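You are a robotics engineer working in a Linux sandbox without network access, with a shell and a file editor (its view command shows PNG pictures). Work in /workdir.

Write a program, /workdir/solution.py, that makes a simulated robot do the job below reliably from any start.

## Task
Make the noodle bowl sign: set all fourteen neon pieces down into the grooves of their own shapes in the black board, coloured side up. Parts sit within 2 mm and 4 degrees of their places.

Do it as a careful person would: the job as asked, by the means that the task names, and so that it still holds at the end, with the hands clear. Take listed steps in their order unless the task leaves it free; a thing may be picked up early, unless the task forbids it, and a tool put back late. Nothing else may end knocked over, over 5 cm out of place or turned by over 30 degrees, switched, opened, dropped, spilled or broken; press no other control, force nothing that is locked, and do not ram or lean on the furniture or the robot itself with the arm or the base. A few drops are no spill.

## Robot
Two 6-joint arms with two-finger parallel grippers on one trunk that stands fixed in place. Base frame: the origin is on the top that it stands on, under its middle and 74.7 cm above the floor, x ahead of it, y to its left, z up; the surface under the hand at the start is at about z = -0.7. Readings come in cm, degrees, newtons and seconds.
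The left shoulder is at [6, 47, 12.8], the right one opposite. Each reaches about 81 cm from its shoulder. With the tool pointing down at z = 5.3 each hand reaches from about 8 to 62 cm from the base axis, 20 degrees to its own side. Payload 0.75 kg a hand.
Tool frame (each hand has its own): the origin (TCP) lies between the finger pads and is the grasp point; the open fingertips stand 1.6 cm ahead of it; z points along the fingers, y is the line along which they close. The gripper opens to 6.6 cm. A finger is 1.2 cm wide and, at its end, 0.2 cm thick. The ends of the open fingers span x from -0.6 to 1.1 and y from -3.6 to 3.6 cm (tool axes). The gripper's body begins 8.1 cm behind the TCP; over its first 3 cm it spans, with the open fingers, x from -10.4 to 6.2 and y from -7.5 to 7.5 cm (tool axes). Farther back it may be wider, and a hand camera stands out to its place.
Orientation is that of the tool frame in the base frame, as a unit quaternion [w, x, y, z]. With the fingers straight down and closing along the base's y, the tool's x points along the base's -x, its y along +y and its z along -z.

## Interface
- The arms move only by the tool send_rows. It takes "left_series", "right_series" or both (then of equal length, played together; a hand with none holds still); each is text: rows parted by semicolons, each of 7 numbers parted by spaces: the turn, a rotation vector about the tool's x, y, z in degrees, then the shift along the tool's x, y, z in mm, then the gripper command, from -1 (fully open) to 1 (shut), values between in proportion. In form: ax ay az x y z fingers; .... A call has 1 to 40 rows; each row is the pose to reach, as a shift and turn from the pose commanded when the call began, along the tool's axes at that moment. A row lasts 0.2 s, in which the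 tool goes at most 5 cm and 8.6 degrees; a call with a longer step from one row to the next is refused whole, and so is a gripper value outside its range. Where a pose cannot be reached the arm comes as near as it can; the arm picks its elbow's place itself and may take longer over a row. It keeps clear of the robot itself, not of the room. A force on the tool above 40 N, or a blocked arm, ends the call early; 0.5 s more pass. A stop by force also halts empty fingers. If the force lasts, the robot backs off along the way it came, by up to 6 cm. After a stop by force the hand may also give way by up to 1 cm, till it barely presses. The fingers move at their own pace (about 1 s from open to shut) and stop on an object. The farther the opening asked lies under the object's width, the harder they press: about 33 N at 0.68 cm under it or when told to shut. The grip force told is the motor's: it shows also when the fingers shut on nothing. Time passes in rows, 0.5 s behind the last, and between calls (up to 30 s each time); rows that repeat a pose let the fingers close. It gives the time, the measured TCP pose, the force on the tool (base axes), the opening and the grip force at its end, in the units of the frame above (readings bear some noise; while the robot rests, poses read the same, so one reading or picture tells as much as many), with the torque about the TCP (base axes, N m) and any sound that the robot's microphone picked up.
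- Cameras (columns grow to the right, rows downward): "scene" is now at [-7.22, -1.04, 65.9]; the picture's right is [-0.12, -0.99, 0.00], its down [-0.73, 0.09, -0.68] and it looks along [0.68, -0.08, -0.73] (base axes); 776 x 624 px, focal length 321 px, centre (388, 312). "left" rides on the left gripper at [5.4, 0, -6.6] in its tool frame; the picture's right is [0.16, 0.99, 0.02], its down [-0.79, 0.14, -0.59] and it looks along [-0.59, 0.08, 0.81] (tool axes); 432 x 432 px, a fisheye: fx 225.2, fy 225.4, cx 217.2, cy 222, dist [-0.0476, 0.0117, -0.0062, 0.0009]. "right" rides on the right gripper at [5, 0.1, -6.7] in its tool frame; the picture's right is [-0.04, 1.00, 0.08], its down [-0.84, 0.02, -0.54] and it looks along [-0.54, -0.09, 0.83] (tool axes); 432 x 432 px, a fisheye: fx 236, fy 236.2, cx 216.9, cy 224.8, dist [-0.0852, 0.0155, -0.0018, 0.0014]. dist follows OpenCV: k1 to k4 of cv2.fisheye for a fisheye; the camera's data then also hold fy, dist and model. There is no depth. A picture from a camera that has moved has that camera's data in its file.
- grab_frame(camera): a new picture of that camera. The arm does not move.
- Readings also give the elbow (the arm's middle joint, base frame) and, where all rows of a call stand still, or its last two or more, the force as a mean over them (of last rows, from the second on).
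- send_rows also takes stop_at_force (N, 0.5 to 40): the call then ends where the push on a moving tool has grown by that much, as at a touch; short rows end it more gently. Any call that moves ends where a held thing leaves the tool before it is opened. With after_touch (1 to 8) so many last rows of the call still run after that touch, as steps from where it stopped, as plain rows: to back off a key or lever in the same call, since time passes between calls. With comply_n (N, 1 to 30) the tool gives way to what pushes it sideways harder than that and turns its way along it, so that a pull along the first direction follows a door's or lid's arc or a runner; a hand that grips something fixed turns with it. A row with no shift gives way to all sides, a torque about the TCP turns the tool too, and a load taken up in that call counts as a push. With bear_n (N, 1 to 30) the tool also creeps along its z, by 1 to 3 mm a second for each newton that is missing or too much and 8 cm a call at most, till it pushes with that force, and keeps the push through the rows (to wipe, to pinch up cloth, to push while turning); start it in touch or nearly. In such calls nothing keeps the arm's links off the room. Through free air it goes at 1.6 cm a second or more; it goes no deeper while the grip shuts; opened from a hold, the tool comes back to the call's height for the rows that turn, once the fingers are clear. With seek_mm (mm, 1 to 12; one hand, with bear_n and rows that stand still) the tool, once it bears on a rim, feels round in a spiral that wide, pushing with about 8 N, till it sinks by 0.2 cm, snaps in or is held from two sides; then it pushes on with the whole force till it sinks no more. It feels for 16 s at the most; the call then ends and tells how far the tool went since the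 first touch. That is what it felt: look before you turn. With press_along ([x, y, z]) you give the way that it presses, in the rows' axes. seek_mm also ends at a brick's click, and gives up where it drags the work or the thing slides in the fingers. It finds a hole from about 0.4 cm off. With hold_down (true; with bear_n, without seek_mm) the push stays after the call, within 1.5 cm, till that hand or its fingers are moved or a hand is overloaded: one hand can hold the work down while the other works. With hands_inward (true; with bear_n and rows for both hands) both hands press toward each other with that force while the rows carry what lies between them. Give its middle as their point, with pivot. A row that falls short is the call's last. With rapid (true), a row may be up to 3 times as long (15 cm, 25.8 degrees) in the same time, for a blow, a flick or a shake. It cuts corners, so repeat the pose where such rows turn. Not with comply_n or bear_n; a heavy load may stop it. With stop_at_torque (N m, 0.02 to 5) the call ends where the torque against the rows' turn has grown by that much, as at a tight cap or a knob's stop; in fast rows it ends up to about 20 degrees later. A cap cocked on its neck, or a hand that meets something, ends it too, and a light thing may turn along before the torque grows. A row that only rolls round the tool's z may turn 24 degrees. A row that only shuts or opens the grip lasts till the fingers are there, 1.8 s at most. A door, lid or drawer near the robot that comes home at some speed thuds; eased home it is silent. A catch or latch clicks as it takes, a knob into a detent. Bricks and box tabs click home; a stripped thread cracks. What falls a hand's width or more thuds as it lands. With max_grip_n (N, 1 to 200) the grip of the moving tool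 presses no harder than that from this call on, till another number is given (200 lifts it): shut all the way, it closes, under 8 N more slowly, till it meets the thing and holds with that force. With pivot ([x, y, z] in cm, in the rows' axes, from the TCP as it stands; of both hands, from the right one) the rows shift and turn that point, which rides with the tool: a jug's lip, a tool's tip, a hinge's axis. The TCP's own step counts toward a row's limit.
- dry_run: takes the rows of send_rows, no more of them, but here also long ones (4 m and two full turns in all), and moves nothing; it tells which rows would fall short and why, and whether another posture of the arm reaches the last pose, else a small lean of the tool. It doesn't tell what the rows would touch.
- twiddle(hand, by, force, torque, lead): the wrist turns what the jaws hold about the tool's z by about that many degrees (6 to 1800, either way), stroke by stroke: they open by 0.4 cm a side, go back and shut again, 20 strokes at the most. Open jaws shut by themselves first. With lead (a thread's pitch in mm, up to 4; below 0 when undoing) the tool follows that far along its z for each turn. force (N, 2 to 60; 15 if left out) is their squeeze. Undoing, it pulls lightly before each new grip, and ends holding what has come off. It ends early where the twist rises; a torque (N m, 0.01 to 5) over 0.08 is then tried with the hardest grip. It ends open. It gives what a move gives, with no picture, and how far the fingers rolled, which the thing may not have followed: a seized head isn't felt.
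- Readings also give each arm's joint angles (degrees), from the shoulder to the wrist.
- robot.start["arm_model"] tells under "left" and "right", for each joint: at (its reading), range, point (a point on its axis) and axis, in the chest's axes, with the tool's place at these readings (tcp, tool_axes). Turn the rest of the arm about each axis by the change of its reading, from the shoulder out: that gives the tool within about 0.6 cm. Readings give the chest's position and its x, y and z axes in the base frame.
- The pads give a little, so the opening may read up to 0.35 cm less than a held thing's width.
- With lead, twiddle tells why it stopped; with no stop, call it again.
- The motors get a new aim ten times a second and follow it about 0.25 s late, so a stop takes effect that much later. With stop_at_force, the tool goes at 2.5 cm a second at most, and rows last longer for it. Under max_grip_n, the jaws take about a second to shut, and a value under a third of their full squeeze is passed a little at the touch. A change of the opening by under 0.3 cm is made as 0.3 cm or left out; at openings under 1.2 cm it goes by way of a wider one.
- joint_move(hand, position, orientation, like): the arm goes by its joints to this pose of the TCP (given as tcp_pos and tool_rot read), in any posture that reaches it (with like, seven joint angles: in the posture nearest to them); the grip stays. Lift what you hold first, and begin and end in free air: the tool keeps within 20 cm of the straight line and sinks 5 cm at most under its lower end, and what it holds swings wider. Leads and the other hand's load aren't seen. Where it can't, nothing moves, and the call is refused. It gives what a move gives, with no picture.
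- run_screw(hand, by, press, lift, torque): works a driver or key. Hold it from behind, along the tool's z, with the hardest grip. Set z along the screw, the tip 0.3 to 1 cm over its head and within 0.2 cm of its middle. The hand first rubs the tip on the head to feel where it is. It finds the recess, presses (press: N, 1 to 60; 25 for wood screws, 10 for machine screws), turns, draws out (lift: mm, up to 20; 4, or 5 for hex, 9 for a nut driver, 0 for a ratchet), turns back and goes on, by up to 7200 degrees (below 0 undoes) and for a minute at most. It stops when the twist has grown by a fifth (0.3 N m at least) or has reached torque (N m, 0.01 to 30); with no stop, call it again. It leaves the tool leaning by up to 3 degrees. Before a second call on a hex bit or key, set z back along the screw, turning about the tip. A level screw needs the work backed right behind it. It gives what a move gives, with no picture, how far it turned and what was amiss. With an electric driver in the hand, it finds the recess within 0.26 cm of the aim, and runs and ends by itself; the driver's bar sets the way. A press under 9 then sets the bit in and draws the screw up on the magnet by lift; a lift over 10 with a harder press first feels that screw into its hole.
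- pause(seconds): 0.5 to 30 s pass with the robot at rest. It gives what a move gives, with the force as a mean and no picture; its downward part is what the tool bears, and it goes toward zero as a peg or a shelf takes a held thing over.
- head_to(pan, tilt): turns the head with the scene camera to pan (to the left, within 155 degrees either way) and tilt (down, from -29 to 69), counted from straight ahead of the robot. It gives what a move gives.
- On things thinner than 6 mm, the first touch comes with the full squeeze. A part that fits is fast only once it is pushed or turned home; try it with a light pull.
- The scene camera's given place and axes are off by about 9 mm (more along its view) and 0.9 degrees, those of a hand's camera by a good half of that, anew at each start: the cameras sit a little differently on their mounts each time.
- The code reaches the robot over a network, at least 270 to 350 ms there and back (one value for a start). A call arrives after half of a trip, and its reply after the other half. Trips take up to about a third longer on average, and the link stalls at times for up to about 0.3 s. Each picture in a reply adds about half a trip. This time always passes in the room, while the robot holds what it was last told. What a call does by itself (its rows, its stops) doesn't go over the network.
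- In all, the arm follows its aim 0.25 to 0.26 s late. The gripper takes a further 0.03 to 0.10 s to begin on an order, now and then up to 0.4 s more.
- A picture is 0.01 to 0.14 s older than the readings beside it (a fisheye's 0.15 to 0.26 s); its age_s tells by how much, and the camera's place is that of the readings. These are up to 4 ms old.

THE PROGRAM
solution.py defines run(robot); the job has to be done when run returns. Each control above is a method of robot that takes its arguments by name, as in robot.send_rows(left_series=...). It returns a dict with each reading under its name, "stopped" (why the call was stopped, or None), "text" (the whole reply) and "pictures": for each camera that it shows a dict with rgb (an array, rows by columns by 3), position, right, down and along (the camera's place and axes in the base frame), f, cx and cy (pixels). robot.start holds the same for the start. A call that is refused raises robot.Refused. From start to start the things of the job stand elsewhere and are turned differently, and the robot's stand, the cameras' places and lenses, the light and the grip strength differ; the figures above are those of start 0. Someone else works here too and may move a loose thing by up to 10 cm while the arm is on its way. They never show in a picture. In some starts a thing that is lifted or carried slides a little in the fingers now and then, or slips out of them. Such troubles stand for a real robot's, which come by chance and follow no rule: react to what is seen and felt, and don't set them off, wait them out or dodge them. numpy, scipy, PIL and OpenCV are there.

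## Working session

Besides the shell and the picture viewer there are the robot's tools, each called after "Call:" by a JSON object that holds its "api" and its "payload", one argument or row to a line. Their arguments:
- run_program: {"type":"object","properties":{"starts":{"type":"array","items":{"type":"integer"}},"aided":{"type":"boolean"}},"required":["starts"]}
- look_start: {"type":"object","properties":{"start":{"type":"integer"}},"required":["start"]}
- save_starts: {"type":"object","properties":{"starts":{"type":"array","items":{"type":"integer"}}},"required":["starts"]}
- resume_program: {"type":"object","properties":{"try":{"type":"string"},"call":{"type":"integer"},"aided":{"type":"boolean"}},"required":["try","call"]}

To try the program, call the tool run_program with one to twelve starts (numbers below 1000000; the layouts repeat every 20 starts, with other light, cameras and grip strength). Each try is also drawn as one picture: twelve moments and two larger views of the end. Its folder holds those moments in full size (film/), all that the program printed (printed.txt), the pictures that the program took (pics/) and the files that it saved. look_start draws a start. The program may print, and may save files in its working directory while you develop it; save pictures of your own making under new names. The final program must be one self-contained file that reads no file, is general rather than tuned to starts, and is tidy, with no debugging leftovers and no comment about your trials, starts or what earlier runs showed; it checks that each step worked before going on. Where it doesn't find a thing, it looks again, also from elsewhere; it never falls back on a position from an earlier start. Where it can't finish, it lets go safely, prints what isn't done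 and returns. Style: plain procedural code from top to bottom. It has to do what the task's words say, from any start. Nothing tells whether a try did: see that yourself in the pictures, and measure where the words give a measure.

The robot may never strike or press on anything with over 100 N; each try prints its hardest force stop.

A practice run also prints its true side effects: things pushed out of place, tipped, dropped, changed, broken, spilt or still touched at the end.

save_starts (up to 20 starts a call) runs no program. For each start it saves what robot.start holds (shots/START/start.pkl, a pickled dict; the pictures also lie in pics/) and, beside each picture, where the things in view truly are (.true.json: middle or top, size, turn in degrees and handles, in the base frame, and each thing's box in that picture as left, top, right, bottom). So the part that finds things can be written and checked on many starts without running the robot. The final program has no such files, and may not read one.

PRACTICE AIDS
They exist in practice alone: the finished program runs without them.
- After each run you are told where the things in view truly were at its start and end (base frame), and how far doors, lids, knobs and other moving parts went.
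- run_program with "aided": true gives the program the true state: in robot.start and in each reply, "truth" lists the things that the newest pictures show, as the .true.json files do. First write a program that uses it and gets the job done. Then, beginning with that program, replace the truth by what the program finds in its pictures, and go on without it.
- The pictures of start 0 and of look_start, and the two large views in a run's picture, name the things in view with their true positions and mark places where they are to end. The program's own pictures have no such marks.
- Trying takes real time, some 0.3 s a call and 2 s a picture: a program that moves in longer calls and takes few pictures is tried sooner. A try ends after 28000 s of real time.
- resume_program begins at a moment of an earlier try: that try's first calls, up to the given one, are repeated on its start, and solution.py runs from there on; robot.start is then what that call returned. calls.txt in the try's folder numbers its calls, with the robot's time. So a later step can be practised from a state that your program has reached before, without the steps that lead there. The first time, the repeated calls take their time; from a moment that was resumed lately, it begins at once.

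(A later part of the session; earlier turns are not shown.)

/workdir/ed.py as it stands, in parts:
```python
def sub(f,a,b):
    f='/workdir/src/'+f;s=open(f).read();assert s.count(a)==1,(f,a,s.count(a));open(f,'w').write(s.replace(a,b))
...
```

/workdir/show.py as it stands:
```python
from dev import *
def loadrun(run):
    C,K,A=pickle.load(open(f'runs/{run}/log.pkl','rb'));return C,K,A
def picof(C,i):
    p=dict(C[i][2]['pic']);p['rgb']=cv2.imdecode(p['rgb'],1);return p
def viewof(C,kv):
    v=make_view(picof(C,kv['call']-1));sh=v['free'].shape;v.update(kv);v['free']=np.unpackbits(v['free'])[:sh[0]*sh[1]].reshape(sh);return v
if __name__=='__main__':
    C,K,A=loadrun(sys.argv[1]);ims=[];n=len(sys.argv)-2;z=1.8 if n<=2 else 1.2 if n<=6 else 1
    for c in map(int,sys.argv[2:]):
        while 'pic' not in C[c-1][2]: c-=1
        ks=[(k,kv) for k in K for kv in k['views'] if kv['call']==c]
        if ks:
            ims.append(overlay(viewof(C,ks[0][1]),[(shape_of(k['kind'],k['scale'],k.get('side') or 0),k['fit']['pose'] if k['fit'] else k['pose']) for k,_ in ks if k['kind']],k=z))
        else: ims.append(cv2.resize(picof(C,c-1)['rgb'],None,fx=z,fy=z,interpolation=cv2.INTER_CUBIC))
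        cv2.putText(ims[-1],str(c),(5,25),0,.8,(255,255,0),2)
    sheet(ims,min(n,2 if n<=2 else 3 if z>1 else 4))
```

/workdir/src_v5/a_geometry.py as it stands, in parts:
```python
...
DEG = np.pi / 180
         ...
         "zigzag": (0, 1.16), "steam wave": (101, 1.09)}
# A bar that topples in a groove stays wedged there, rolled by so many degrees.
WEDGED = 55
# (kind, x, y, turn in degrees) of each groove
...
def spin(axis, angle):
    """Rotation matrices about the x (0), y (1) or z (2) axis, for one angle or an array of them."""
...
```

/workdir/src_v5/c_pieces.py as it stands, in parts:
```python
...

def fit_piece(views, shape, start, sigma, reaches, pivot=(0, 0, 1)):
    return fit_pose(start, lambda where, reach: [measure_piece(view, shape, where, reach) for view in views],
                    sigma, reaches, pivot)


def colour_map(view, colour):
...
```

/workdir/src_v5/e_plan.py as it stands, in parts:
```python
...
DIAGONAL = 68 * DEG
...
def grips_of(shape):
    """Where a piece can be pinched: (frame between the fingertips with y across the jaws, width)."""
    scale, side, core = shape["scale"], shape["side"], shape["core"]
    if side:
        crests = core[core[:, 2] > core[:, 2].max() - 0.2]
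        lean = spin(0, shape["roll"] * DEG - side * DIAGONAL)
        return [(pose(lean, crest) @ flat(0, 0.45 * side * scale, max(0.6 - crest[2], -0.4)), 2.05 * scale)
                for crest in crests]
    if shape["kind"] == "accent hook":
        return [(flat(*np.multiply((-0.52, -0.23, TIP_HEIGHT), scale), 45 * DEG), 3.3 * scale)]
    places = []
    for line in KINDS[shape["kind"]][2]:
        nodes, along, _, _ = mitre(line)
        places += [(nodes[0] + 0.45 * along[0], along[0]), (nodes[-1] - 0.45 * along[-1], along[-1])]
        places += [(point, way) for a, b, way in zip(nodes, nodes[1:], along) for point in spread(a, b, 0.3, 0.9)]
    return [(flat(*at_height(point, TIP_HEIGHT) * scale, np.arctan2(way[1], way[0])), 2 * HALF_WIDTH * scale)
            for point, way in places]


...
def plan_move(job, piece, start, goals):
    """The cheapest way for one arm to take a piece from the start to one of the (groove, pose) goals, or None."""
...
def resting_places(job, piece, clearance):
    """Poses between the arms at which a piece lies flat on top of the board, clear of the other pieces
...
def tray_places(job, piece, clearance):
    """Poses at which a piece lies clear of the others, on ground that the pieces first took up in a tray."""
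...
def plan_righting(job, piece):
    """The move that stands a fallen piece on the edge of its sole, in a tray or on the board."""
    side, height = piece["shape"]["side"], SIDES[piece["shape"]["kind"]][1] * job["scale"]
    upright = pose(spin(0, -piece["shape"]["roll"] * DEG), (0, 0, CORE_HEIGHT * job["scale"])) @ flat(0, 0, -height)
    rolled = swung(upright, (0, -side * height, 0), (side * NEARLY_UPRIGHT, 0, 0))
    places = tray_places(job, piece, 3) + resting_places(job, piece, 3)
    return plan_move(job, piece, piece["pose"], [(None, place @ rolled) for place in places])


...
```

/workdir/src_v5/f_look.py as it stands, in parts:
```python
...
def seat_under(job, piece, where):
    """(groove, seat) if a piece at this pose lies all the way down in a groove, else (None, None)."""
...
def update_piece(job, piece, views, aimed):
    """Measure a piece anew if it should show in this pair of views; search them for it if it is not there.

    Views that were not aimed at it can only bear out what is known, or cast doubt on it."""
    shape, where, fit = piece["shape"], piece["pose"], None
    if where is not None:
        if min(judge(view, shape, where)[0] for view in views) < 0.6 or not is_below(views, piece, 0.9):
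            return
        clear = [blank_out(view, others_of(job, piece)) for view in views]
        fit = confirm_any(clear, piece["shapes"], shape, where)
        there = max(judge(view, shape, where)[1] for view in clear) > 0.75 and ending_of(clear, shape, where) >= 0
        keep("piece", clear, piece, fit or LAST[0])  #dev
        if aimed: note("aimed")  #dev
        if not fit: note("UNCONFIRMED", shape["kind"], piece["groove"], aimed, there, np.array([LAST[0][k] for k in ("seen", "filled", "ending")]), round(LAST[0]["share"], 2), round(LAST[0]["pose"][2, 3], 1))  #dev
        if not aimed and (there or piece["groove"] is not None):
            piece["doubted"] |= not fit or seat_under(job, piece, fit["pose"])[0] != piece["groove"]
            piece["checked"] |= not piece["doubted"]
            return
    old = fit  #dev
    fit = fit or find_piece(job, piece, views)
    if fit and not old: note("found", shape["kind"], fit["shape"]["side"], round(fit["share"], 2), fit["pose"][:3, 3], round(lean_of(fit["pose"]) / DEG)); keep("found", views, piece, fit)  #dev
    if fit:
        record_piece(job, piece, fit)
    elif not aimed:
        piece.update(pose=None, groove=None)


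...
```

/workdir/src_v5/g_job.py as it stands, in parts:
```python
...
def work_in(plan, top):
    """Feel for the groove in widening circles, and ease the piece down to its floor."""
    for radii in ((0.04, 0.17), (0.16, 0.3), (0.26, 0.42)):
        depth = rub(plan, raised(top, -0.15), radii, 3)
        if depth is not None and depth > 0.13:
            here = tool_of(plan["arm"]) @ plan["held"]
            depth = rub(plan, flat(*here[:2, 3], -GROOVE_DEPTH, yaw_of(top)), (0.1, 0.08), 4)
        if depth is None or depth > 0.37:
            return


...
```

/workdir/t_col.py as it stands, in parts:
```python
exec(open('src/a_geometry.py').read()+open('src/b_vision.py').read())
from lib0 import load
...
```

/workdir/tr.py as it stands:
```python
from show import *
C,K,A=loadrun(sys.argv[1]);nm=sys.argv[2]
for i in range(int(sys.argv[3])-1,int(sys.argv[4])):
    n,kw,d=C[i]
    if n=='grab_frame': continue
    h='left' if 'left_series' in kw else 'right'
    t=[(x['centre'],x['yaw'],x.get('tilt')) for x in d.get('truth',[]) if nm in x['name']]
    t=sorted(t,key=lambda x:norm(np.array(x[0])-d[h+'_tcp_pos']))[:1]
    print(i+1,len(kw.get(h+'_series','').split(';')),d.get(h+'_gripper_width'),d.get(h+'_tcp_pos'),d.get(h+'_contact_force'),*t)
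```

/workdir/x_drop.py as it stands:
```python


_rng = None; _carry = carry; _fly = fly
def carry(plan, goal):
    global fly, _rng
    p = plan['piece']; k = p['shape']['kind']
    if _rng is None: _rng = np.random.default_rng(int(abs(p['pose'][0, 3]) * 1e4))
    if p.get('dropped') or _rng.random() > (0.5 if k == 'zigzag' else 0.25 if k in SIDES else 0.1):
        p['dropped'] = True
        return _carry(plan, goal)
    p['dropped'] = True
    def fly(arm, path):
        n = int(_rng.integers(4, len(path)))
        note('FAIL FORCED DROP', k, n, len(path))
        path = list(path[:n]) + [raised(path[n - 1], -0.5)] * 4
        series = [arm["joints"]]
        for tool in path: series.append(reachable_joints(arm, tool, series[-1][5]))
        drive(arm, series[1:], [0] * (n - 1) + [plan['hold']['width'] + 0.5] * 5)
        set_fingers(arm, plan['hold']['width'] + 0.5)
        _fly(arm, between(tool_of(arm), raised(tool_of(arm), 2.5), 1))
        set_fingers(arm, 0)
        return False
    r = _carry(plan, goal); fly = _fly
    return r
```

View /workdir/v/m.png

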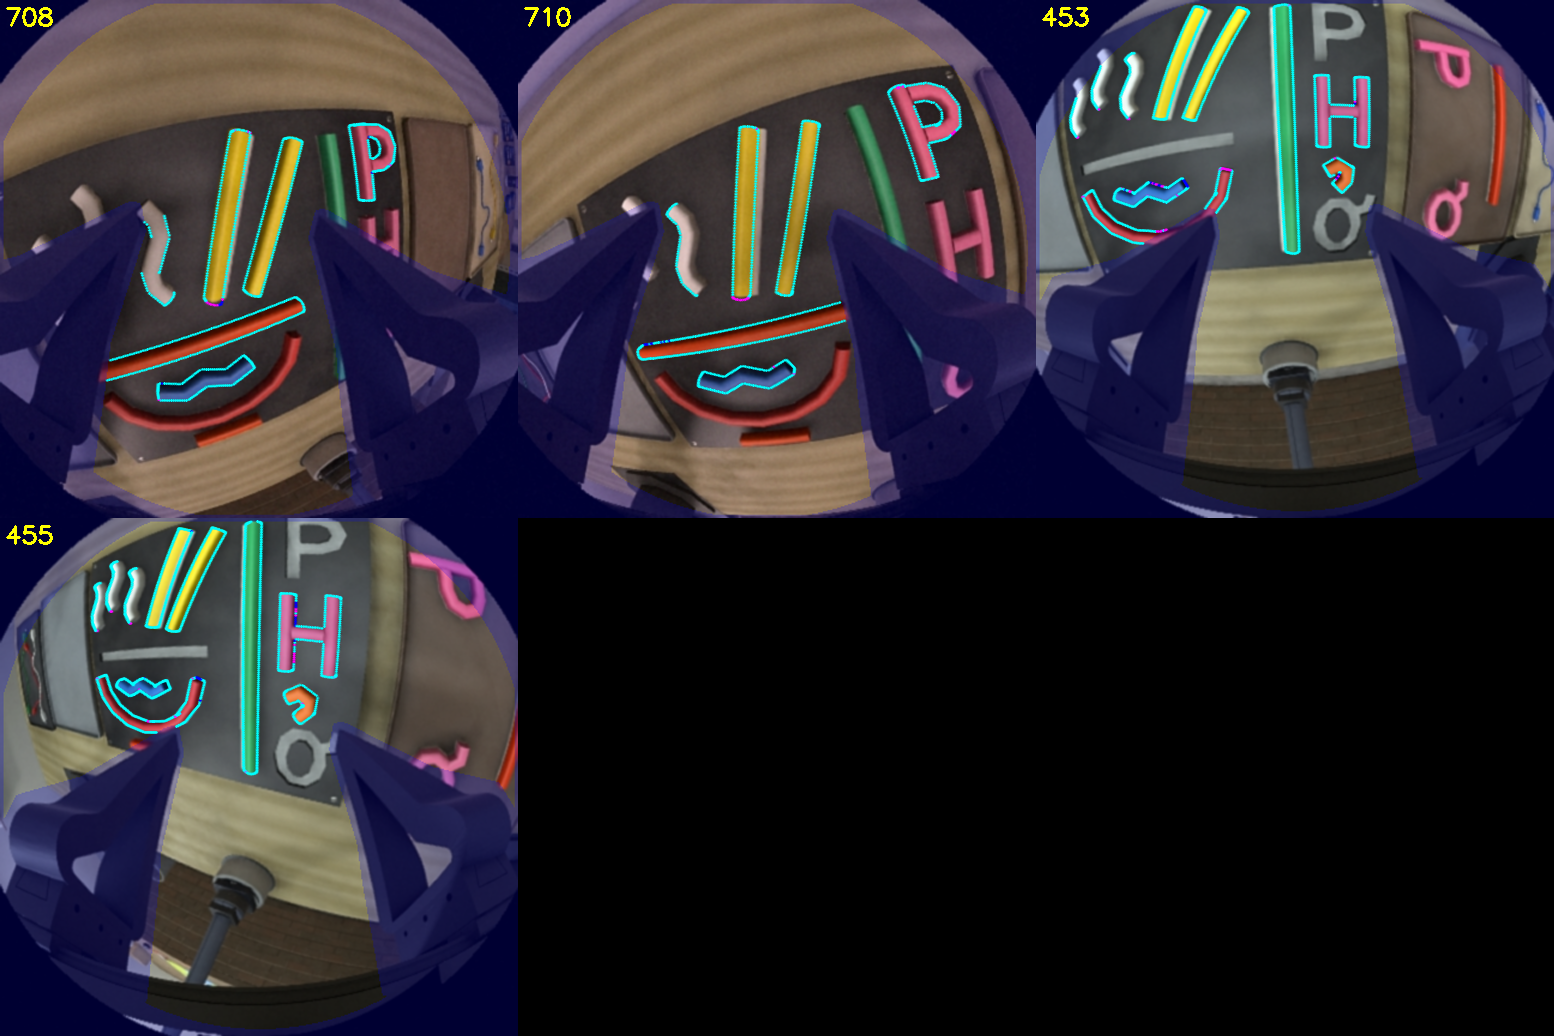

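```bash
cd /workdir && python3 - <<'E'
from ed import *
sub('e_plan.py','''        lean = spin(0, shape["roll"] * DEG - side * DIAGONAL)
''','''        lean = spin(0, side * max(abs(shape["roll"]) * DEG - DIAGONAL, 0))
''')
sub('a_geometry.py','''# A bar that topples in a groove stays wedged there, rolled by so many degrees.
''','''# A bar that topples in a groove stays wedged there, rolled by so many degrees, till a pinch straightens it.
''')
sub('c_pieces.py','''def fit_piece(views, shape, start, sigma, reaches, pivot=(0, 0, 1)):
''','''def fit_piece(views, shape, start, sigma, reaches, pivot=(0, 0, 1)):
    """A single close view sees the ends of a long bar at too flat an angle to place it lengthwise."""
    if len(views) == 1 and shape["straight"] and shape["radius"] > 8:
        sigma = (0.05, *sigma[1:])
''')
sub('g_job.py','''    """Feel for the groove in widening circles, and ease the piece down to its floor."""''','''    """Feel for the groove in widening circles, and ease the piece down to its floor.
    A long piece has to sink deeper, as it may be down at one end only."""''')
sub('g_job.py','''depth > 0.37:''','''depth > max(0.37, 0.032 * plan["piece"]["shape"]["radius"]):''')
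sub('f_look.py','''            piece["doubted"] |= not fit or seat_under(job, piece, fit["pose"])[0] != piece["groove"]
''','''            same = fit and fit["shape"] is shape and seat_under(job, piece, fit["pose"])[0] == piece["groove"]
            piece["doubted"] |= not same
''')
E
python3 mkresume2.py 025_start138@450 && ./mk.sh x_resume.py
```

```text
025_start138 450 send_rows
1701 solution.py
```

Call:
{"api": "resume_program", "payload": {
  "try": "025_start138",
  "call": 450,
  "aided": true
}}

```text
start 138: the program ran to its end; ended at 1261 s after 153 calls; force stops 0; side effects: none; picture: runs/026_start138/film.png
truly, at the start (base frame, cm): grooved sign board middle [39.8, 0.6, 0.6], turned -98.0 degrees; neon bowl arc middle [54.6, 34.4, 1.4], turned 82.0 degrees; neon rim bar middle [36.1, -37.2, 1.4], turned 175.0 degrees; neon foot bar middle [32.3, 41.2, 1.4], turned 52.0 degrees; neon zigzag middle [47.2, 37.1, 1.4], turned 81.0 degrees; neon steam wave middle [39.6, 43.2, 1.4], turned -139.0 degrees; neon steam wave middle [39.3, 36.3, 1.4], turned 35.0 degrees; neon steam wave middle [39.9, 29.9, 1.4], turned 100.0 degrees; neon chopstick bar middle [43.7, -34.6, 1.4], turned 179.0 degrees; neon chopstick bar middle [26.5, -32.1, 1.4], turned 170.0 degrees; neon long bar middle [33.0, -41.7, 1.4], turned 177.0 degrees; neon letter p middle [45.3, -27.5, 1.4], turned 178.0 degrees; neon letter h middle [36.4, -26.8, 1.4], turned 153.0 degrees; neon letter o middle [25.3, -27.0, 1.4], turned -79.0 degrees; neon accent hook middle [31.4, 30.9, 1.4], turned -72.0 degrees; grey parts tray middle [45.0, 35.9, 0.7], turned -98.0 degrees
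truly, at the end (base frame, cm): grooved sign board middle [39.9, 1.9, 0.6], turned -98.0 degrees; neon bowl arc middle [33.2, 10.6, 1.6], turned -98.0 degrees; neon rim bar middle [40.3, 9.4, 1.6], turned 82.0 degrees; neon foot bar middle [26.3, 11.4, 1.6], turned -98.0 degrees; neon zigzag middle [35.6, 10.2, 1.6], turned -99.0 degrees; neon steam wave middle [49.1, 8.7, 1.6], turned 82.0 degrees; neon steam wave middle [50.3, 17.3, 1.6], turned -97.0 degrees; neon steam wave middle [52.1, 12.8, 1.6], turned -98.0 degrees; neon chopstick bar middle [49.3, 2.4, 1.6], turned 150.0 degrees; neon chopstick bar middle [48.0, -1.2, 1.6], turned 145.0 degrees; neon long bar middle [38.6, -6.7, 1.6], turned 172.0 degrees; neon letter p middle [49.3, -14.9, 1.6], turned -99.0 degrees; neon letter h middle [39.8, -13.2, 1.6], turned 82.0 degrees; neon letter o middle [25.9, -12.0, 1.6], turned -98.0 degrees; neon accent hook middle [32.6, -11.7, 1.6], turned -97.0 degrees; white jumper plug middle [33.1, 57.0, 1.0], turned -88.0 degrees
[]
calls 153 real 371
```

```bash
cd /workdir; python3 ev.py 026 | cut -c1-170; grep "=====\|shut\|stood\|RIGHT\|FAIL\|press" runs/026_start138/notes.txt | cut -c1-140
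```

```text
# 026_start138 moves 5 wiggles 4 unconf 0 checks 4 calls 153 n 14 xy 1.3 z -0.4..-0.4 yaw 1.1 tilt 0 []
    long bar right FALLEN None 2.3 tilt 0 0 lean 0 :: 20 GRIP FAILED
7 ===== long bar right FALLEN None 2.3 tilt 0 0 lean 0 [ 9.2 -0.1 -0.1]
17 shut 1.2 [-0.8 -0.4  3.7  0.2  0.1 -0.2]
20 GRIP FAILED
28 ===== letter O right  12 1.4 tilt 0 0 lean 0 [ 30.0 -10.9  -0.8]
34 shut 1.2 [-0.2  0.0 -0.3 -0.0 -0.1 -0.2]
42 press [ 0.5 -1.1 -5.4  0.1 -0.0 -0.1]
53 ===== rim bar right  1 1.6 tilt 30 0 lean 0 [39.2  1.7 -0.8]
59 shut 1.2 [ 1.1 -0.8  1.2  0.2  0.2  0.1]
67 press [ 0.9 -0.2 -5.7  0.2 -0.0  0.1]
78 ===== letter P right  10 1.7 tilt 0 0 lean 0 [29.0 10.2 -0.8]
88 shut 1.2 [ 0.1 -0.7  0.2  0.2  0.1 -0.0]
96 press [ 0.5 -1.1 -5.3 -0.0  0.0 -0.2]
116 ===== chopstick left  4 2.0 tilt 35 0 lean 0 [-2.2  9.3 -0.4]
126 shut 1.16 [ 1.1  3.0 -2.1 -0.5 -0.1 -0.2]
134 press [-0.3 -1.0 -6.1  0.3  0.1 -0.1]
```

```bash
cd /workdir && for r in "465 477" "496 507" "603 615" "632 643"; do python3 tr.py 025_start138 "long bar" $r | cut -c1-120; echo; done; cat x_stand.py | cut -c1-220 | head -60
```

```text
465 3 2.12 [38.24, -5.9, 2.87] [5.5, 7.8, 5.4] ([38.6, -6.8, 1.7], 172.0, 55)
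466 40 2.12 [39.78, -6.7, 5.15] [10.6, 8.9, -3.8] ([39.3, -6.9, 4.2], 16.0, 55)
467 8 2.12 [39.74, -6.64, 5.3] [7.2, 5.7, -1.7] ([39.4, -6.7, 4.2], -8.0, 55)
468 8 2.12 [38.64, -7.64, 5.05] [8.0, 7.5, -4.2] ([39.2, -6.7, 4.9], -8.0, 21)
469 10 2.12 [38.59, -7.63, 2.7] [0.0, 0.6, 7.7] ([39.2, -6.6, 2.6], -8.0, 20)
470 3 2.2 [38.58, -7.56, 2.73] [1.2, 0.4, 8.0] ([39.2, -6.5, 2.7], -8.0, 20)
471 2 2.2 [38.66, -7.54, 2.74] [3.6, 3.2, -0.4] ([39.3, -6.5, 2.7], -8.0, 20)
472 3 2.72 [38.67, -7.45, 2.94] [1.9, 1.1, 0.1] ([39.4, -5.9, 1.9], -6.0, 90)
473 4 2.8 [38.39, -8.02, 3.16] [6.5, 8.3, -3.6] ([39.4, -5.9, 1.9], -6.0, 90)
474 2 2.76 [38.39, -8.03, 3.15] [3.6, 2.7, 1.6] ([39.4, -5.9, 1.9], -6.0, 90)
475 3 3.28 [38.37, -7.88, 3.34] [2.7, 4.3, 1.7] ([39.4, -5.9, 1.9], -6.0, 90)
476 5 3.36 [38.05, -9.76, 4.75] [6.2, 5.9, -6.0] ([39.4, -5.9, 1.9], -6.0, 90)
477 11 6.56 [36.25, -14.26, 19.48] [0.7, -1.2, -3.5] ([39.4, -5.9, 1.9], -6.0, 90)

496 3 2.0 [40.01, -4.58, 3.75] [9.8, 17.4, 1.8] ([39.5, -5.9, 2.0], -6.0, 100)
497 10 2.0 [39.72, -4.98, 5.99] [2.6, 5.2, -2.0] ([39.1, -6.3, 4.3], -7.0, 102)
498 15 2.0 [38.41, -8.05, 5.47] [7.1, 8.2, -5.3] ([39.0, -6.8, 4.9], -7.0, 32)
499 9 2.0 [38.39, -8.01, 2.99] [-1.7, -1.2, 7.3] ([39.2, -6.7, 2.6], -8.0, 31)
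500 3 2.08 [38.38, -7.97, 3.01] [-2.6, -0.2, 3.2] ([39.2, -6.7, 2.6], -7.0, 32)
501 2 2.08 [38.41, -7.93, 3.04] [1.3, 2.7, -2.2] ([39.2, -6.6, 2.6], -7.0, 32)
502 3 2.68 [38.48, -7.86, 3.31] [3.1, 3.4, 1.3] ([39.3, -6.3, 2.0], -7.0, 67)
503 4 2.64 [38.15, -8.45, 3.48] [5.2, 8.3, -2.3] ([39.3, -6.3, 2.0], -7.0, 67)
504 2 2.6 [38.14, -8.48, 3.45] [1.2, 1.6, 0.7] ([39.4, -6.1, 1.9], -7.0, 90)
505 3 3.12 [38.14, -8.31, 3.63] [2.5, 2.8, 3.2] ([39.4, -6.1, 1.9], -7.0, 90)
506 5 3.2 [37.97, -10.23, 5.19] [5.0, 7.1, -5.6] ([39.4, -6.1, 1.9], -7.0, 90)
507 14 6.6 [36.36, -13.48, 20.11] [0.2, -0.9, -3.8] ([39.4, -6.1, 1.9], -7.0, 90)

603 3 2.04 [38.7, -4.74, 3.56] [7.1, 14.0, 1.6] ([39.4, -6.1, 2.0], -7.0, 99)
604 40 2.0 [34.77, -31.57, 5.62] [8.1, 2.3, -2.9] ([34.0, -31.0, 4.6], -160.0, 101)
605 9 2.0 [33.65, -36.3, 5.72] [1.5, 1.5, -2.7] ([33.4, -35.4, 4.7], 173.0, 101)
606 14 2.0 [34.84, -33.61, 5.47] [-6.5, -6.3, 0.0] ([33.4, -35.0, 4.4], 172.0, 32)
607 10 2.0 [34.85, -33.69, 2.61] [1.2, 0.5, 2.9] ([33.4, -35.1, 1.6], 172.0, 31)
608 3 2.08 [34.82, -33.71, 2.53] [-0.5, -1.2, 2.6] ([33.4, -35.1, 1.5], 172.0, 32)
609 2 2.08 [34.78, -33.69, 2.53] [2.7, 1.1, -0.2] ([33.3, -35.1, 1.5], 172.0, 32)
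610 3 2.68 [34.79, -33.71, 2.58] [1.9, 1.6, -0.1] ([33.2, -36.0, 1.0], 172.0, 90)
611 4 2.68 [34.81, -33.0, 2.55] [-6.5, -6.1, 2.3] ([33.2, -36.0, 1.0], 172.0, 90)
612 2 2.64 [34.74, -32.91, 2.5] [4.1, 3.9, 1.4] ([33.2, -36.0, 1.0], 172.0, 90)
613 3 3.2 [34.75, -33.02, 2.7] [3.5, 2.3, 4.0] ([33.2, -36.0, 1.0], 172.0, 90)
614 5 3.28 [34.96, -31.25, 4.34] [-6.7, -6.7, 2.0] ([33.2, -36.0, 1.0], 172.0, 90)
615 17 6.56 [32.55, -40.38, 20.73] [4.8, 1.5, 0.6] ([33.2, -36.0, 1.0], 172.0, 90)

632 3 2.12 [32.97, -36.71, 1.99] [-1.9, -1.2, 7.8] ([33.2, -36.0, 1.0], 173.0, 90)
633 11 2.12 [33.36, -36.32, 5.56] [-5.0, -3.0, -1.7] ([33.5, -35.6, 4.6], 172.0, 90)
634 14 2.12 [34.67, -33.74, 5.39] [-5.5, -5.5, 1.1] ([33.7, -35.2, 4.4], 172.0, 20)
635 10 2.12 [34.7, -33.83, 2.44] [0.6, 0.0, 5.2] ([33.7, -35.3, 1.5], 172.0, 20)
636 3 2.2 [34.7, -33.85, 2.43] [-1.9, -1.0, 6.0] ([33.7, -35.4, 1.5], 172.0, 21)
637 2 2.2 [34.69, -33.85, 2.43] [0.1, 1.8, 0.3] ([33.7, -35.4, 1.5], 172.0, 21)
638 3 2.76 [34.76, -33.99, 2.67] [1.8, 2.0, 3.1] ([33.7, -35.3, 1.5], 172.0, 18)
639 4 2.8 [34.83, -33.44, 2.66] [-6.0, -6.6, 4.2] ([33.7, -35.1, 1.4], 172.0, 0)
640 2 2.76 [34.79, -33.41, 2.65] [3.8, 2.7, 1.2] ([33.7, -35.1, 1.4], 172.0, 0)
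641 3 3.28 [34.78, -33.55, 2.83] [1.2, 1.4, 6.0] ([33.7, -35.1, 1.4], 172.0, 0)
642 5 3.36 [34.98, -31.9, 4.32] [-5.6, -6.6, 1.0] ([33.7, -35.1, 1.4], 172.0, 0)
643 17 6.56 [32.78, -40.87, 21.08] [5.5, 2.0, 1.9] ([33.7, -35.1, 1.4], 172.0, 0)


MODE = ['A']
def stand_up(plan):
    arm, tool = plan["arm"], plan["goal"] @ inv(plan["held"])
    away = -unit(at_height(tool[:3, 1] * tool[2, 1], 0)); m = MODE[0]
    if not (carry(plan, plan["goal"]) and fly(arm, between(tool_of(arm), raised(tool, CARRY_HEIGHT), 1))
            and is_held(plan) and go_straight(arm, raised(tool, -0.2), 0.3)): return False
    w = arm['width']
    if m in 'BD': take_readings(arm, arm['robot'].send_rows(**{arm['hand'] + '_series': ';'.join(['0 0 0 0 0 0 1'] * 3)}, max_grip_n=2))
    here = tool_of(arm)
    if m in 'AB':
        follow(arm, [here] * 2); set_fingers(arm, w + 0.7); go_straight(arm, pose(position=0.8 * away) @ tool_of(arm), 0.25)
    else:
        step = 0.6 if m != 'E' else 0.3
        drive(arm, joints_for(arm, np.array([pose(position=step * k * away) @ here for k in range(1, 5)]), arm['joints'][5]), [0, 0] + [w + 0.7] * 2, 2)
    if m in 'BD': take_readings(arm, arm['robot'].send_rows(**{arm['hand'] + '_series': '0 0 0 0 0 0 %.3f' % (1 - 2 * arm['opening'] / 6.6)}, max_grip_n=200))
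    return True
def build_sign(job):
    search(job)
    piece = min([p for p in job['pieces'] if p['shape']['kind'] == 'chopstick'], key=lambda p: p['pose'][1, 3])
    for k in range(20):
        MODE[0] = 'BCDE'[k % 4]
        for s in piece['shapes']: s['holds'] = holds_of(s)
        for _ in range(3):
            if piece['pose'] is None: search(job)
            if piece['pose'] is None: return
            if piece['shape']['side']: break
            plan = plan_move(job, piece, piece['pose'], [(None, piece['pose'])])
            if grip(job, plan):
                arm = plan['arm']; t = tool_of(arm)
                u = swung(raised(t, 0.8), piece['pose'][:3, 3] + (0, 0, 1.8), piece['pose'][:3, 0] * 42 * DEG * (1 if k // 4 % 2 else -1))
                fly(arm, between(t, raised(t, 1), 0.5) + between(raised(t, 1), u, 1))
                release(arm, 3.0)
            examine(job, piece, plan['arm'], tool_of(plan['arm']))
        if piece['pose'] is None: continue
        plan = plan_for(job, piece)
        if not plan: note('FAIL no plan'); continue
        note('FAIL variant', MODE[0])
        move_piece(job, plan)
```

```bash
cd /workdir && python3 - <<'E'
from ed import *
sub('e_plan.py','''    places = tray_places(job, piece, 3) + resting_places(job, piece, 3)
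    return plan_move(job, piece, piece["pose"], [(None, place @ rolled) for place in places])
''','''    for places_for in (tray_places, resting_places):
        plan = plan_move(job, piece, piece["pose"], [(None, place @ rolled) for place in places_for(job, piece, 3)])
        if plan:
            return plan
    return None
''')
sub('e_plan.py','in a tray or on the board."""','in a tray or else on the board."""')
E
./mk.sh x_drop.py
```

```text
1714 solution.py
```

Call:
{"api": "run_program", "payload": {
  "starts": [142,145,148,150,151,154,155,156],
  "aided": true
}}

```text
start 142: the program ran to its end; ended at 1988 s after 902 calls; force stops 0; side effects: none; picture: runs/027_start142/film.png
truly, at the start (base frame, cm): grooved sign board middle [41.7, 3.1, 0.0], turned 14.0 degrees; neon bowl arc middle [46.2, 38.0, 0.7], turned -88.0 degrees; neon rim bar middle [37.1, -34.2, 0.7], turned -2.0 degrees; neon foot bar middle [26.3, 36.5, 0.7], turned 60.0 degrees; neon zigzag middle [40.8, 32.4, 0.7], turned 100.0 degrees; neon steam wave middle [34.9, 41.0, 0.7], turned 67.0 degrees; neon steam wave middle [32.7, 35.2, 0.7], turned -64.0 degrees; neon steam wave middle [35.9, 29.2, 0.7], turned 10.0 degrees; neon chopstick bar middle [44.9, -27.4, 0.7], turned -166.0 degrees; neon chopstick bar middle [28.8, -30.7, 0.7], turned -163.0 degrees; neon long bar middle [35.0, -38.4, 0.7], turned -174.0 degrees; neon letter p middle [36.0, -24.0, 0.7], turned -33.0 degrees; neon letter h middle [25.3, -22.6, 0.7], turned 125.0 degrees; neon letter o middle [43.1, -21.5, 0.7], turned -167.0 degrees; neon accent hook middle [26.7, 28.7, 0.7], turned -21.0 degrees; brown parts tray middle [35.3, -29.1, 0.1], turned -86.0 degrees
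truly, at the end (base frame, cm): grooved sign board middle [41.7, 3.0, 0.0], turned 14.0 degrees; neon bowl arc middle [36.8, -5.6, 0.9], turned 14.0 degrees; neon rim bar middle [35.2, 0.9, 0.9], turned -166.0 degrees; neon foot bar middle [37.9, 10.2, 1.0], turned 82.0 degrees; neon zigzag middle [36.3, -3.4, 0.9], turned 14.0 degrees; neon steam wave middle [25.2, 6.5, 0.9], turned 14.0 degrees; neon steam wave middle [28.5, 9.6, 0.9], turned -166.0 degrees; neon steam wave middle [32.8, 8.3, 0.9], turned -166.0 degrees; neon chopstick bar middle [39.5, 10.7, 1.4], turned -99.0 degrees; neon chopstick bar middle [41.6, 10.8, 0.9], turned 77.0 degrees; neon long bar middle [49.3, 4.9, 0.9], turned 104.0 degrees; neon letter p middle [52.5, 16.6, 0.9], turned 14.0 degrees; neon letter h middle [54.4, 7.9, 0.9], turned -166.0 degrees; neon letter o middle [58.0, -4.0, 0.9], turned 14.0 degrees; neon accent hook middle [55.6, 1.5, 0.9], turned 14.0 degrees; yellow jumper plug middle [27.2, -54.9, 0.5], turned -107.0 degrees
The foot bar slipped out of the fingers.
The chopstick slipped out of the fingers.
Not done, not seated: foot bar, chopstick
calls 902 real 2331

start 145: the program ran to its end; ended at 1487 s after 689 calls; force stops 0; side effects: none; picture: runs/027_start145/film.png
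truly, at the start (base frame, cm): grooved sign board middle [36.4, 8.9, -0.2], turned -84.0 degrees; neon bowl arc middle [47.3, 43.7, 0.6], turned 100.0 degrees; neon rim bar middle [45.6, -28.9, 0.6], turned -168.0 degrees; neon foot bar middle [25.9, 43.8, 0.6], turned 88.0 degrees; neon zigzag middle [39.4, 42.0, 0.6], turned 90.0 degrees; neon steam wave middle [32.6, 49.4, 0.6], turned -116.0 degrees; neon steam wave middle [30.5, 42.8, 0.6], turned 42.0 degrees; neon steam wave middle [31.8, 36.0, 0.6], turned 65.0 degrees; neon chopstick bar middle [47.3, -24.5, 0.6], turned -171.0 degrees; neon chopstick bar middle [33.6, -28.1, 0.6], turned -175.0 degrees; neon long bar middle [41.5, -33.1, 0.6], turned -170.0 degrees; neon letter p middle [49.7, -16.7, 0.6], turned 32.0 degrees; neon letter h middle [40.6, -19.2, 0.6], turned -110.0 degrees; neon letter o middle [30.5, -22.6, 0.6], turned -66.0 degrees; neon accent hook middle [23.8, 36.6, 0.6], turned -77.0 degrees; brown parts tray middle [41.2, -25.6, -0.1], turned -80.0 degrees
truly, at the end (base frame, cm): grooved sign board middle [36.4, 8.9, -0.2], turned -84.0 degrees; neon bowl arc middle [27.9, 15.3, 0.8], turned -84.0 degrees; neon rim bar middle [35.0, 16.0, 0.8], turned -83.0 degrees; neon foot bar middle [21.2, 14.6, 0.8], turned 96.0 degrees; neon zigzag middle [30.3, 15.6, 0.8], turned -84.0 degrees; neon steam wave middle [45.1, 22.0, 0.8], turned 96.0 degrees; neon steam wave middle [42.3, 25.7, 0.8], turned -84.0 degrees; neon steam wave middle [43.2, 17.5, 0.8], turned -84.0 degrees; neon chopstick bar middle [40.9, -11.8, -0.2], turned -173.0 degrees; neon chopstick bar middle [45.1, 11.5, 0.8], turned 164.0 degrees; neon long bar middle [37.3, 0.6, 0.8], turned 6.0 degrees; neon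 letter p middle [49.3, -4.4, 0.8], turned -84.0 degrees; neon letter h middle [39.9, -5.2, 0.8], turned 96.0 degrees; neon letter o middle [26.7, -7.5, 0.8], turned -84.0 degrees; neon accent hook middle [32.8, -5.7, 0.8], turned -84.0 degrees; yellow jumper plug middle [31.5, -52.8, 0.2], turned -80.0 degrees
The chopstick slipped out of the fingers.
The steam wave slipped out of the fingers.
Not done, not seated: chopstick
calls 689 real 1707

start 148: the program ran to its end; ended at 1819 s after 866 calls; force stops 0; side effects: none; picture: runs/027_start148/film.png
truly, at the start (base frame, cm): grooved sign board middle [40.1, -3.8, 0.5], turned -92.0 degrees; neon bowl arc middle [48.4, 29.5, 1.2], turned -90.0 degrees; neon rim bar middle [41.7, -43.1, 1.2], turned -170.0 degrees; neon foot bar middle [25.0, 32.6, 1.2], turned -86.0 degrees; neon zigzag middle [41.3, 27.6, 1.2], turned -63.0 degrees; neon steam wave middle [34.7, 35.0, 1.2], turned -29.0 degrees; neon steam wave middle [30.9, 30.3, 1.2], turned -107.0 degrees; neon steam wave middle [33.2, 23.3, 1.2], turned 78.0 degrees; neon chopstick bar middle [47.2, -38.7, 1.2], turned -172.0 degrees; neon chopstick bar middle [33.2, -38.1, 1.2], turned -167.0 degrees; neon long bar middle [40.1, -48.0, 1.2], turned -171.0 degrees; neon letter p middle [40.9, -31.9, 1.2], turned 31.0 degrees; neon letter h middle [50.1, -31.2, 1.2], turned -71.0 degrees; neon letter o middle [31.5, -33.0, 1.2], turned 110.0 degrees; neon accent hook middle [23.5, 23.8, 1.2], turned -4.0 degrees; grey parts tray middle [38.4, 28.8, 0.6], turned -91.0 degrees
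truly, at the end (base frame, cm): grooved sign board middle [40.1, -3.8, 0.5], turned -92.0 degrees; neon bowl arc middle [33.6, 3.0, 1.4], turned -93.0 degrees; neon rim bar middle [39.8, 2.6, 1.4], turned 87.0 degrees; neon foot bar middle [27.6, 3.3, 1.4], turned 87.0 degrees; neon zigzag middle [35.7, 2.9, 1.4], turned -93.0 degrees; neon steam wave middle [47.6, 10.2, 1.4], turned 87.0 degrees; neon steam wave middle [47.5, 15.3, 0.8], turned 100.0 degrees; neon steam wave middle [49.6, 6.5, 1.4], turned 88.0 degrees; neon chopstick bar middle [48.1, -2.7, 1.4], turned -25.0 degrees; neon chopstick bar middle [47.2, -5.8, 1.4], turned -30.0 degrees; neon long bar middle [39.8, -11.2, 1.4], turned 177.0 degrees; neon letter p middle [49.6, -17.4, 1.4], turned -93.0 degrees; neon letter h middle [41.3, -16.8, 1.4], turned -93.0 degrees; neon letter o middle [29.3, -16.8, 1.4], turned -93.0 degrees; neon accent hook middle [35.0, -16.1, 1.4], turned -92.0 degrees; blue jumper plug middle [29.4, -58.5, 1.0], turned -91.0 degrees
The steam wave slipped out of the fingers.
The letter P slipped out of the fingers.
The chopstick slipped out of the fingers.
Not done, not seated: steam wave
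calls 866 real 1877

start 150: the program ran to its end; ended at 1243 s after 559 calls; force stops 0; side effects: none; picture: runs/027_start150/film.png
truly, at the start (base frame, cm): grooved sign board middle [38.3, -2.1, -0.1], turned -9.0 degrees; neon bowl arc middle [52.3, 37.2, 0.6], turned 105.0 degrees; neon rim bar middle [35.9, -37.9, 0.6], turned 175.0 degrees; neon foot bar middle [31.9, 41.6, 0.6], turned -19.0 degrees; neon zigzag middle [46.2, 34.4, 0.6], turned 94.0 degrees; neon steam wave middle [40.2, 41.9, 0.6], turned 77.0 degrees; neon steam wave middle [39.3, 37.2, 0.6], turned -63.0 degrees; neon steam wave middle [38.1, 31.4, 0.6], turned 73.0 degrees; neon chopstick bar middle [41.6, -35.1, 0.6], turned 163.0 degrees; neon chopstick bar middle [28.5, -33.4, 0.6], turned -157.0 degrees; neon long bar middle [33.2, -40.7, 0.6], turned 178.0 degrees; neon letter p middle [45.4, -29.9, 0.6], turned 44.0 degrees; neon letter h middle [36.5, -27.2, 0.6], turned 80.0 degrees; neon letter o middle [24.2, -28.0, 0.6], turned -80.0 degrees; neon accent hook middle [32.2, 31.8, 0.6], turned 148.0 degrees; brown parts tray middle [34.3, -33.3, 0.0], turned -95.0 degrees
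truly, at the end (base frame, cm): grooved sign board middle [38.3, -2.2, -0.1], turned -9.0 degrees; neon bowl arc middle [30.6, -8.0, 0.8], turned -9.0 degrees; neon rim bar middle [31.6, -1.7, 0.8], turned 171.0 degrees; neon foot bar middle [29.6, -14.2, 0.8], turned 171.0 degrees; neon zigzag middle [31.0, -5.9, 0.8], turned -9.0 degrees; neon steam wave middle [24.8, 7.1, 0.8], turned -9.0 degrees; neon steam wave middle [32.3, 6.0, 0.8], turned 171.0 degrees; neon steam wave middle [28.9, 8.7, 0.8], turned -9.0 degrees; neon chopstick bar middle [38.0, 6.1, 0.8], turned -121.0 degrees; neon chopstick bar middle [41.1, 4.9, 0.8], turned -126.0 degrees; neon long bar middle [45.8, -3.4, 0.8], turned 81.0 degrees; neon letter p middle [53.1, 5.9, 0.8], turned -9.0 degrees; neon letter h middle [51.6, -2.6, 0.8], turned -9.0 degrees; neon letter o middle [50.4, -14.6, 0.8], turned -9.0 degrees; neon accent hook middle [50.2, -8.8, 0.8], turned -9.0 degrees; white jumper plug middle [32.8, 56.7, 0.3], turned -89.0 degrees
The steam wave slipped out of the fingers.
All fourteen pieces are seated.
calls 559 real 1436

start 151: the program ran to its end; ended at 1142 s after 552 calls; force stops 0; side effects: none; picture: runs/027_start151/film.png
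truly, at the start (base frame, cm): grooved sign board middle [43.2, -6.1, 0.0], turned -94.0 degrees; neon bowl arc middle [51.5, 29.5, 0.7], turned -100.0 degrees; neon rim bar middle [38.4, -42.8, 0.7], turned -178.0 degrees; neon foot bar middle [28.7, 34.2, 0.7], turned 60.0 degrees; neon zigzag middle [43.7, 27.1, 0.7], turned -104.0 degrees; neon steam wave middle [36.3, 35.4, 0.7], turned -28.0 degrees; neon steam wave middle [35.4, 29.7, 0.7], turned 97.0 degrees; neon steam wave middle [35.4, 25.4, 0.7], turned 76.0 degrees; neon chopstick bar middle [45.8, -39.5, 0.7], turned -176.0 degrees; neon chopstick bar middle [28.6, -40.3, 0.7], turned 26.0 degrees; neon long bar middle [37.5, -45.7, 0.7], turned -178.0 degrees; neon letter p middle [46.4, -32.6, 0.7], turned -141.0 degrees; neon letter h middle [37.0, -32.4, 0.7], turned 68.0 degrees; neon letter o middle [27.6, -32.0, 0.7], turned 112.0 degrees; neon accent hook middle [28.3, 24.9, 0.7], turned 50.0 degrees; brown parts tray middle [36.7, -38.2, 0.1], turned -93.0 degrees
truly, at the end (base frame, cm): grooved sign board middle [43.2, -6.1, 0.0], turned -94.0 degrees; neon bowl arc middle [36.4, 1.2, 0.9], turned -94.0 degrees; neon rim bar middle [43.0, 0.8, 0.9], turned 87.0 degrees; neon foot bar middle [30.0, 1.6, 0.9], turned -94.0 degrees; neon zigzag middle [38.7, 1.1, 0.9], turned -94.0 degrees; neon steam wave middle [51.6, 8.8, 0.9], turned -95.0 degrees; neon steam wave middle [51.2, 0.8, 0.9], turned -94.0 degrees; neon steam wave middle [53.7, 4.6, 0.9], turned 86.0 degrees; neon chopstick bar middle [51.8, -5.0, 0.9], turned 155.0 degrees; neon chopstick bar middle [50.8, -8.4, 0.9], turned 150.0 degrees; neon long bar middle [42.7, -14.1, 0.9], turned 176.0 degrees; neon letter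 p middle [53.0, -20.8, 0.9], turned -94.0 degrees; neon letter h middle [44.0, -20.0, 0.9], turned -94.0 degrees; neon letter o middle [31.3, -19.8, 0.9], turned -94.0 degrees; neon accent hook middle [37.4, -19.1, 0.9], turned -94.0 degrees; red jumper plug middle [28.2, 59.5, 0.4], turned -81.0 degrees
The accent hook slipped out of the fingers.
The chopstick slipped out of the fingers.
The zigzag slipped out of the fingers.
All fourteen pieces are seated.
calls 552 real 1235

start 154: the program ran to its end; ended at 1149 s after 530 calls; force stops 0; side effects: none; picture: runs/027_start154/film.png
truly, at the start (base frame, cm): grooved sign board middle [40.4, 2.5, 0.5], turned 177.0 degrees; neon bowl arc middle [46.9, 36.3, 1.2], turned 73.0 degrees; neon rim bar middle [43.2, -36.6, 1.2], turned -171.0 degrees; neon foot bar middle [24.0, 38.6, 1.2], turned 88.0 degrees; neon zigzag middle [37.9, 35.0, 1.2], turned 80.0 degrees; neon steam wave middle [30.0, 43.3, 1.2], turned -29.0 degrees; neon steam wave middle [31.4, 35.6, 1.2], turned 83.0 degrees; neon steam wave middle [30.4, 31.6, 1.2], turned 61.0 degrees; neon chopstick bar middle [49.0, -30.7, 1.2], turned 174.0 degrees; neon chopstick bar middle [31.4, -35.3, 1.2], turned -146.0 degrees; neon long bar middle [39.1, -40.3, 1.2], turned -173.0 degrees; neon letter p middle [40.1, -24.4, 1.2], turned 77.0 degrees; neon letter h middle [49.8, -24.6, 1.2], turned 39.0 degrees; neon letter o middle [27.2, -27.2, 1.2], turned 126.0 degrees; neon accent hook middle [23.7, 31.3, 1.2], turned -81.0 degrees; grey parts tray middle [37.0, 35.6, 0.6], turned -91.0 degrees
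truly, at the end (base frame, cm): grooved sign board middle [40.4, 2.5, 0.5], turned 177.0 degrees; neon bowl arc middle [47.6, 9.4, 1.4], turned 177.0 degrees; neon rim bar middle [47.2, 2.7, 1.4], turned -3.0 degrees; neon foot bar middle [48.0, 15.8, 1.4], turned -3.0 degrees; neon zigzag middle [47.6, 7.1, 1.4], turned 177.0 degrees; neon steam wave middle [51.2, -7.7, 1.4], turned -3.0 degrees; neon steam wave middle [47.4, -5.3, 1.4], turned 177.0 degrees; neon steam wave middle [55.2, -5.6, 1.4], turned 177.0 degrees; neon chopstick bar middle [41.5, -6.0, 1.4], turned -115.0 degrees; neon chopstick bar middle [38.1, -5.1, 1.4], turned -120.0 degrees; neon long bar middle [32.4, 2.9, 1.4], turned -93.0 degrees; neon letter p middle [25.8, -7.4, 1.4], turned 177.0 degrees; neon letter h middle [26.5, 1.6, 1.4], turned -3.0 degrees; neon letter o middle [26.6, 14.2, 1.4], turned 177.0 degrees; neon accent hook middle [27.4, 8.2, 1.4], turned 177.0 degrees; blue jumper lead middle [33.0, -59.4, 0.6]
The zigzag slipped out of the fingers.
The steam wave slipped out of the fingers.
All fourteen pieces are seated.
calls 530 real 1213

start 155: the program ran to its end; ended at 1271 s after 612 calls; force stops 0; side effects: none; picture: runs/027_start155/film.png
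truly, at the start (base frame, cm): grooved sign board middle [39.5, -2.8, -0.3], turned -90.0 degrees; neon bowl arc middle [46.7, 33.2, 0.4], turned 102.0 degrees; neon rim bar middle [47.3, -40.2, 0.4], turned -173.0 degrees; neon foot bar middle [22.4, 36.2, 0.4], turned 111.0 degrees; neon zigzag middle [38.1, 32.2, 0.4], turned 116.0 degrees; neon steam wave middle [32.2, 39.5, 0.4], turned -151.0 degrees; neon steam wave middle [32.0, 32.6, 0.4], turned 79.0 degrees; neon steam wave middle [33.6, 25.3, 0.4], turned 62.0 degrees; neon chopstick bar middle [50.9, -35.8, 0.4], turned -169.0 degrees; neon chopstick bar middle [35.1, -38.7, 0.4], turned -173.0 degrees; neon long bar middle [42.8, -43.7, 0.4], turned -176.0 degrees; neon letter p middle [42.6, -29.4, 0.4], turned 125.0 degrees; neon letter h middle [51.9, -29.9, 0.4], turned -93.0 degrees; neon letter o middle [29.8, -31.8, 0.4], turned -174.0 degrees; neon accent hook middle [25.1, 25.1, 0.4], turned -12.0 degrees; grey parts tray middle [36.5, 32.6, -0.2], turned -88.0 degrees
truly, at the end (base frame, cm): grooved sign board middle [39.5, -2.8, -0.3], turned -90.0 degrees; neon bowl arc middle [32.2, 4.1, 0.6], turned -90.0 degrees; neon rim bar middle [38.9, 4.2, 0.6], turned 91.0 degrees; neon foot bar middle [25.8, 4.1, 0.6], turned 90.0 degrees; neon zigzag middle [34.5, 4.1, 0.6], turned -90.0 degrees; neon steam wave middle [46.9, 12.7, 0.6], turned 90.0 degrees; neon steam wave middle [49.1, 8.8, 0.6], turned -90.0 degrees; neon steam wave middle [46.9, 4.8, 0.6], turned -90.0 degrees; neon chopstick bar middle [48.0, -1.1, 0.6], turned 159.0 degrees; neon chopstick bar middle [47.2, -4.5, 0.6], turned 153.0 degrees; neon long bar middle [39.6, -10.8, 0.6], turned -180.0 degrees; neon letter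 p middle [50.4, -16.7, 0.6], turned -90.0 degrees; neon letter h middle [41.4, -16.7, 0.6], turned 90.0 degrees; neon letter o middle [28.7, -17.2, 0.6], turned -90.0 degrees; neon accent hook middle [34.7, -16.2, 0.6], turned -90.0 degrees; blue jumper plug middle [32.3, -59.4, 0.1], turned -63.0 degrees
The zigzag slipped out of the fingers.
The bowl arc slipped out of the fingers.
The chopstick slipped out of the fingers.
All fourteen pieces are seated.
calls 612 real 1317

start 156: the program ran to its end; ended at 1397 s after 662 calls; force stops 0; side effects: none; picture: runs/027_start156/film.png
truly, at the start (base frame, cm): grooved sign board middle [38.9, -3.5, 0.4], turned -85.0 degrees; neon bowl arc middle [46.7, 30.7, 1.2], turned 86.0 degrees; neon rim bar middle [43.2, -42.3, 1.2], turned 2.0 degrees; neon foot bar middle [23.4, 33.1, 1.2], turned -79.0 degrees; neon zigzag middle [37.9, 28.5, 1.2], turned 91.0 degrees; neon steam wave middle [30.3, 38.0, 1.2], turned -109.0 degrees; neon steam wave middle [30.7, 32.4, 1.2], turned -59.0 degrees; neon steam wave middle [30.3, 24.9, 1.2], turned 100.0 degrees; neon chopstick bar middle [49.7, -38.7, 1.2], turned -177.0 degrees; neon chopstick bar middle [33.5, -38.7, 1.2], turned -177.0 degrees; neon long bar middle [40.2, -45.9, 1.2], turned -1.0 degrees; neon letter p middle [50.3, -33.3, 1.2], turned -101.0 degrees; neon letter h middle [41.3, -33.0, 1.2], turned 94.0 degrees; neon letter o middle [30.1, -32.1, 1.2], turned -12.0 degrees; neon accent hook middle [23.9, 22.4, 1.2], turned -29.0 degrees; grey parts tray middle [36.0, 30.3, 0.5], turned -86.0 degrees
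truly, at the end (base frame, cm): grooved sign board middle [38.9, -3.5, 0.4], turned -85.0 degrees; neon bowl arc middle [30.5, 3.3, 1.4], turned -85.0 degrees; neon rim bar middle [37.6, 3.8, 1.4], turned -85.0 degrees; neon foot bar middle [23.6, 2.6, 1.4], turned -85.0 degrees; neon zigzag middle [32.9, 3.5, 1.4], turned -84.0 degrees; neon steam wave middle [48.0, 9.6, 1.4], turned 95.0 degrees; neon steam wave middle [45.2, 13.6, 1.4], turned -85.0 degrees; neon steam wave middle [38.6, 17.7, 1.5], turned 108.0 degrees; neon chopstick bar middle [47.8, -0.9, 1.4], turned -17.0 degrees; neon chopstick bar middle [47.3, -4.5, 1.4], turned -22.0 degrees; neon long bar middle [39.7, -11.9, 1.4], turned 5.0 degrees; neon letter p middle [51.7, -17.3, 1.4], turned -85.0 degrees; neon letter h middle [42.1, -18.0, 1.4], turned -84.0 degrees; neon letter o middle [28.7, -19.8, 1.4], turned -85.0 degrees; neon accent hook middle [35.0, -18.1, 1.4], turned -86.0 degrees; blue jumper plug middle [31.5, -59.0, 0.8], turned -119.0 degrees
The foot bar slipped out of the fingers.
The steam wave slipped out of the fingers.
Not done, not seated: steam wave
calls 662 real 1441
```

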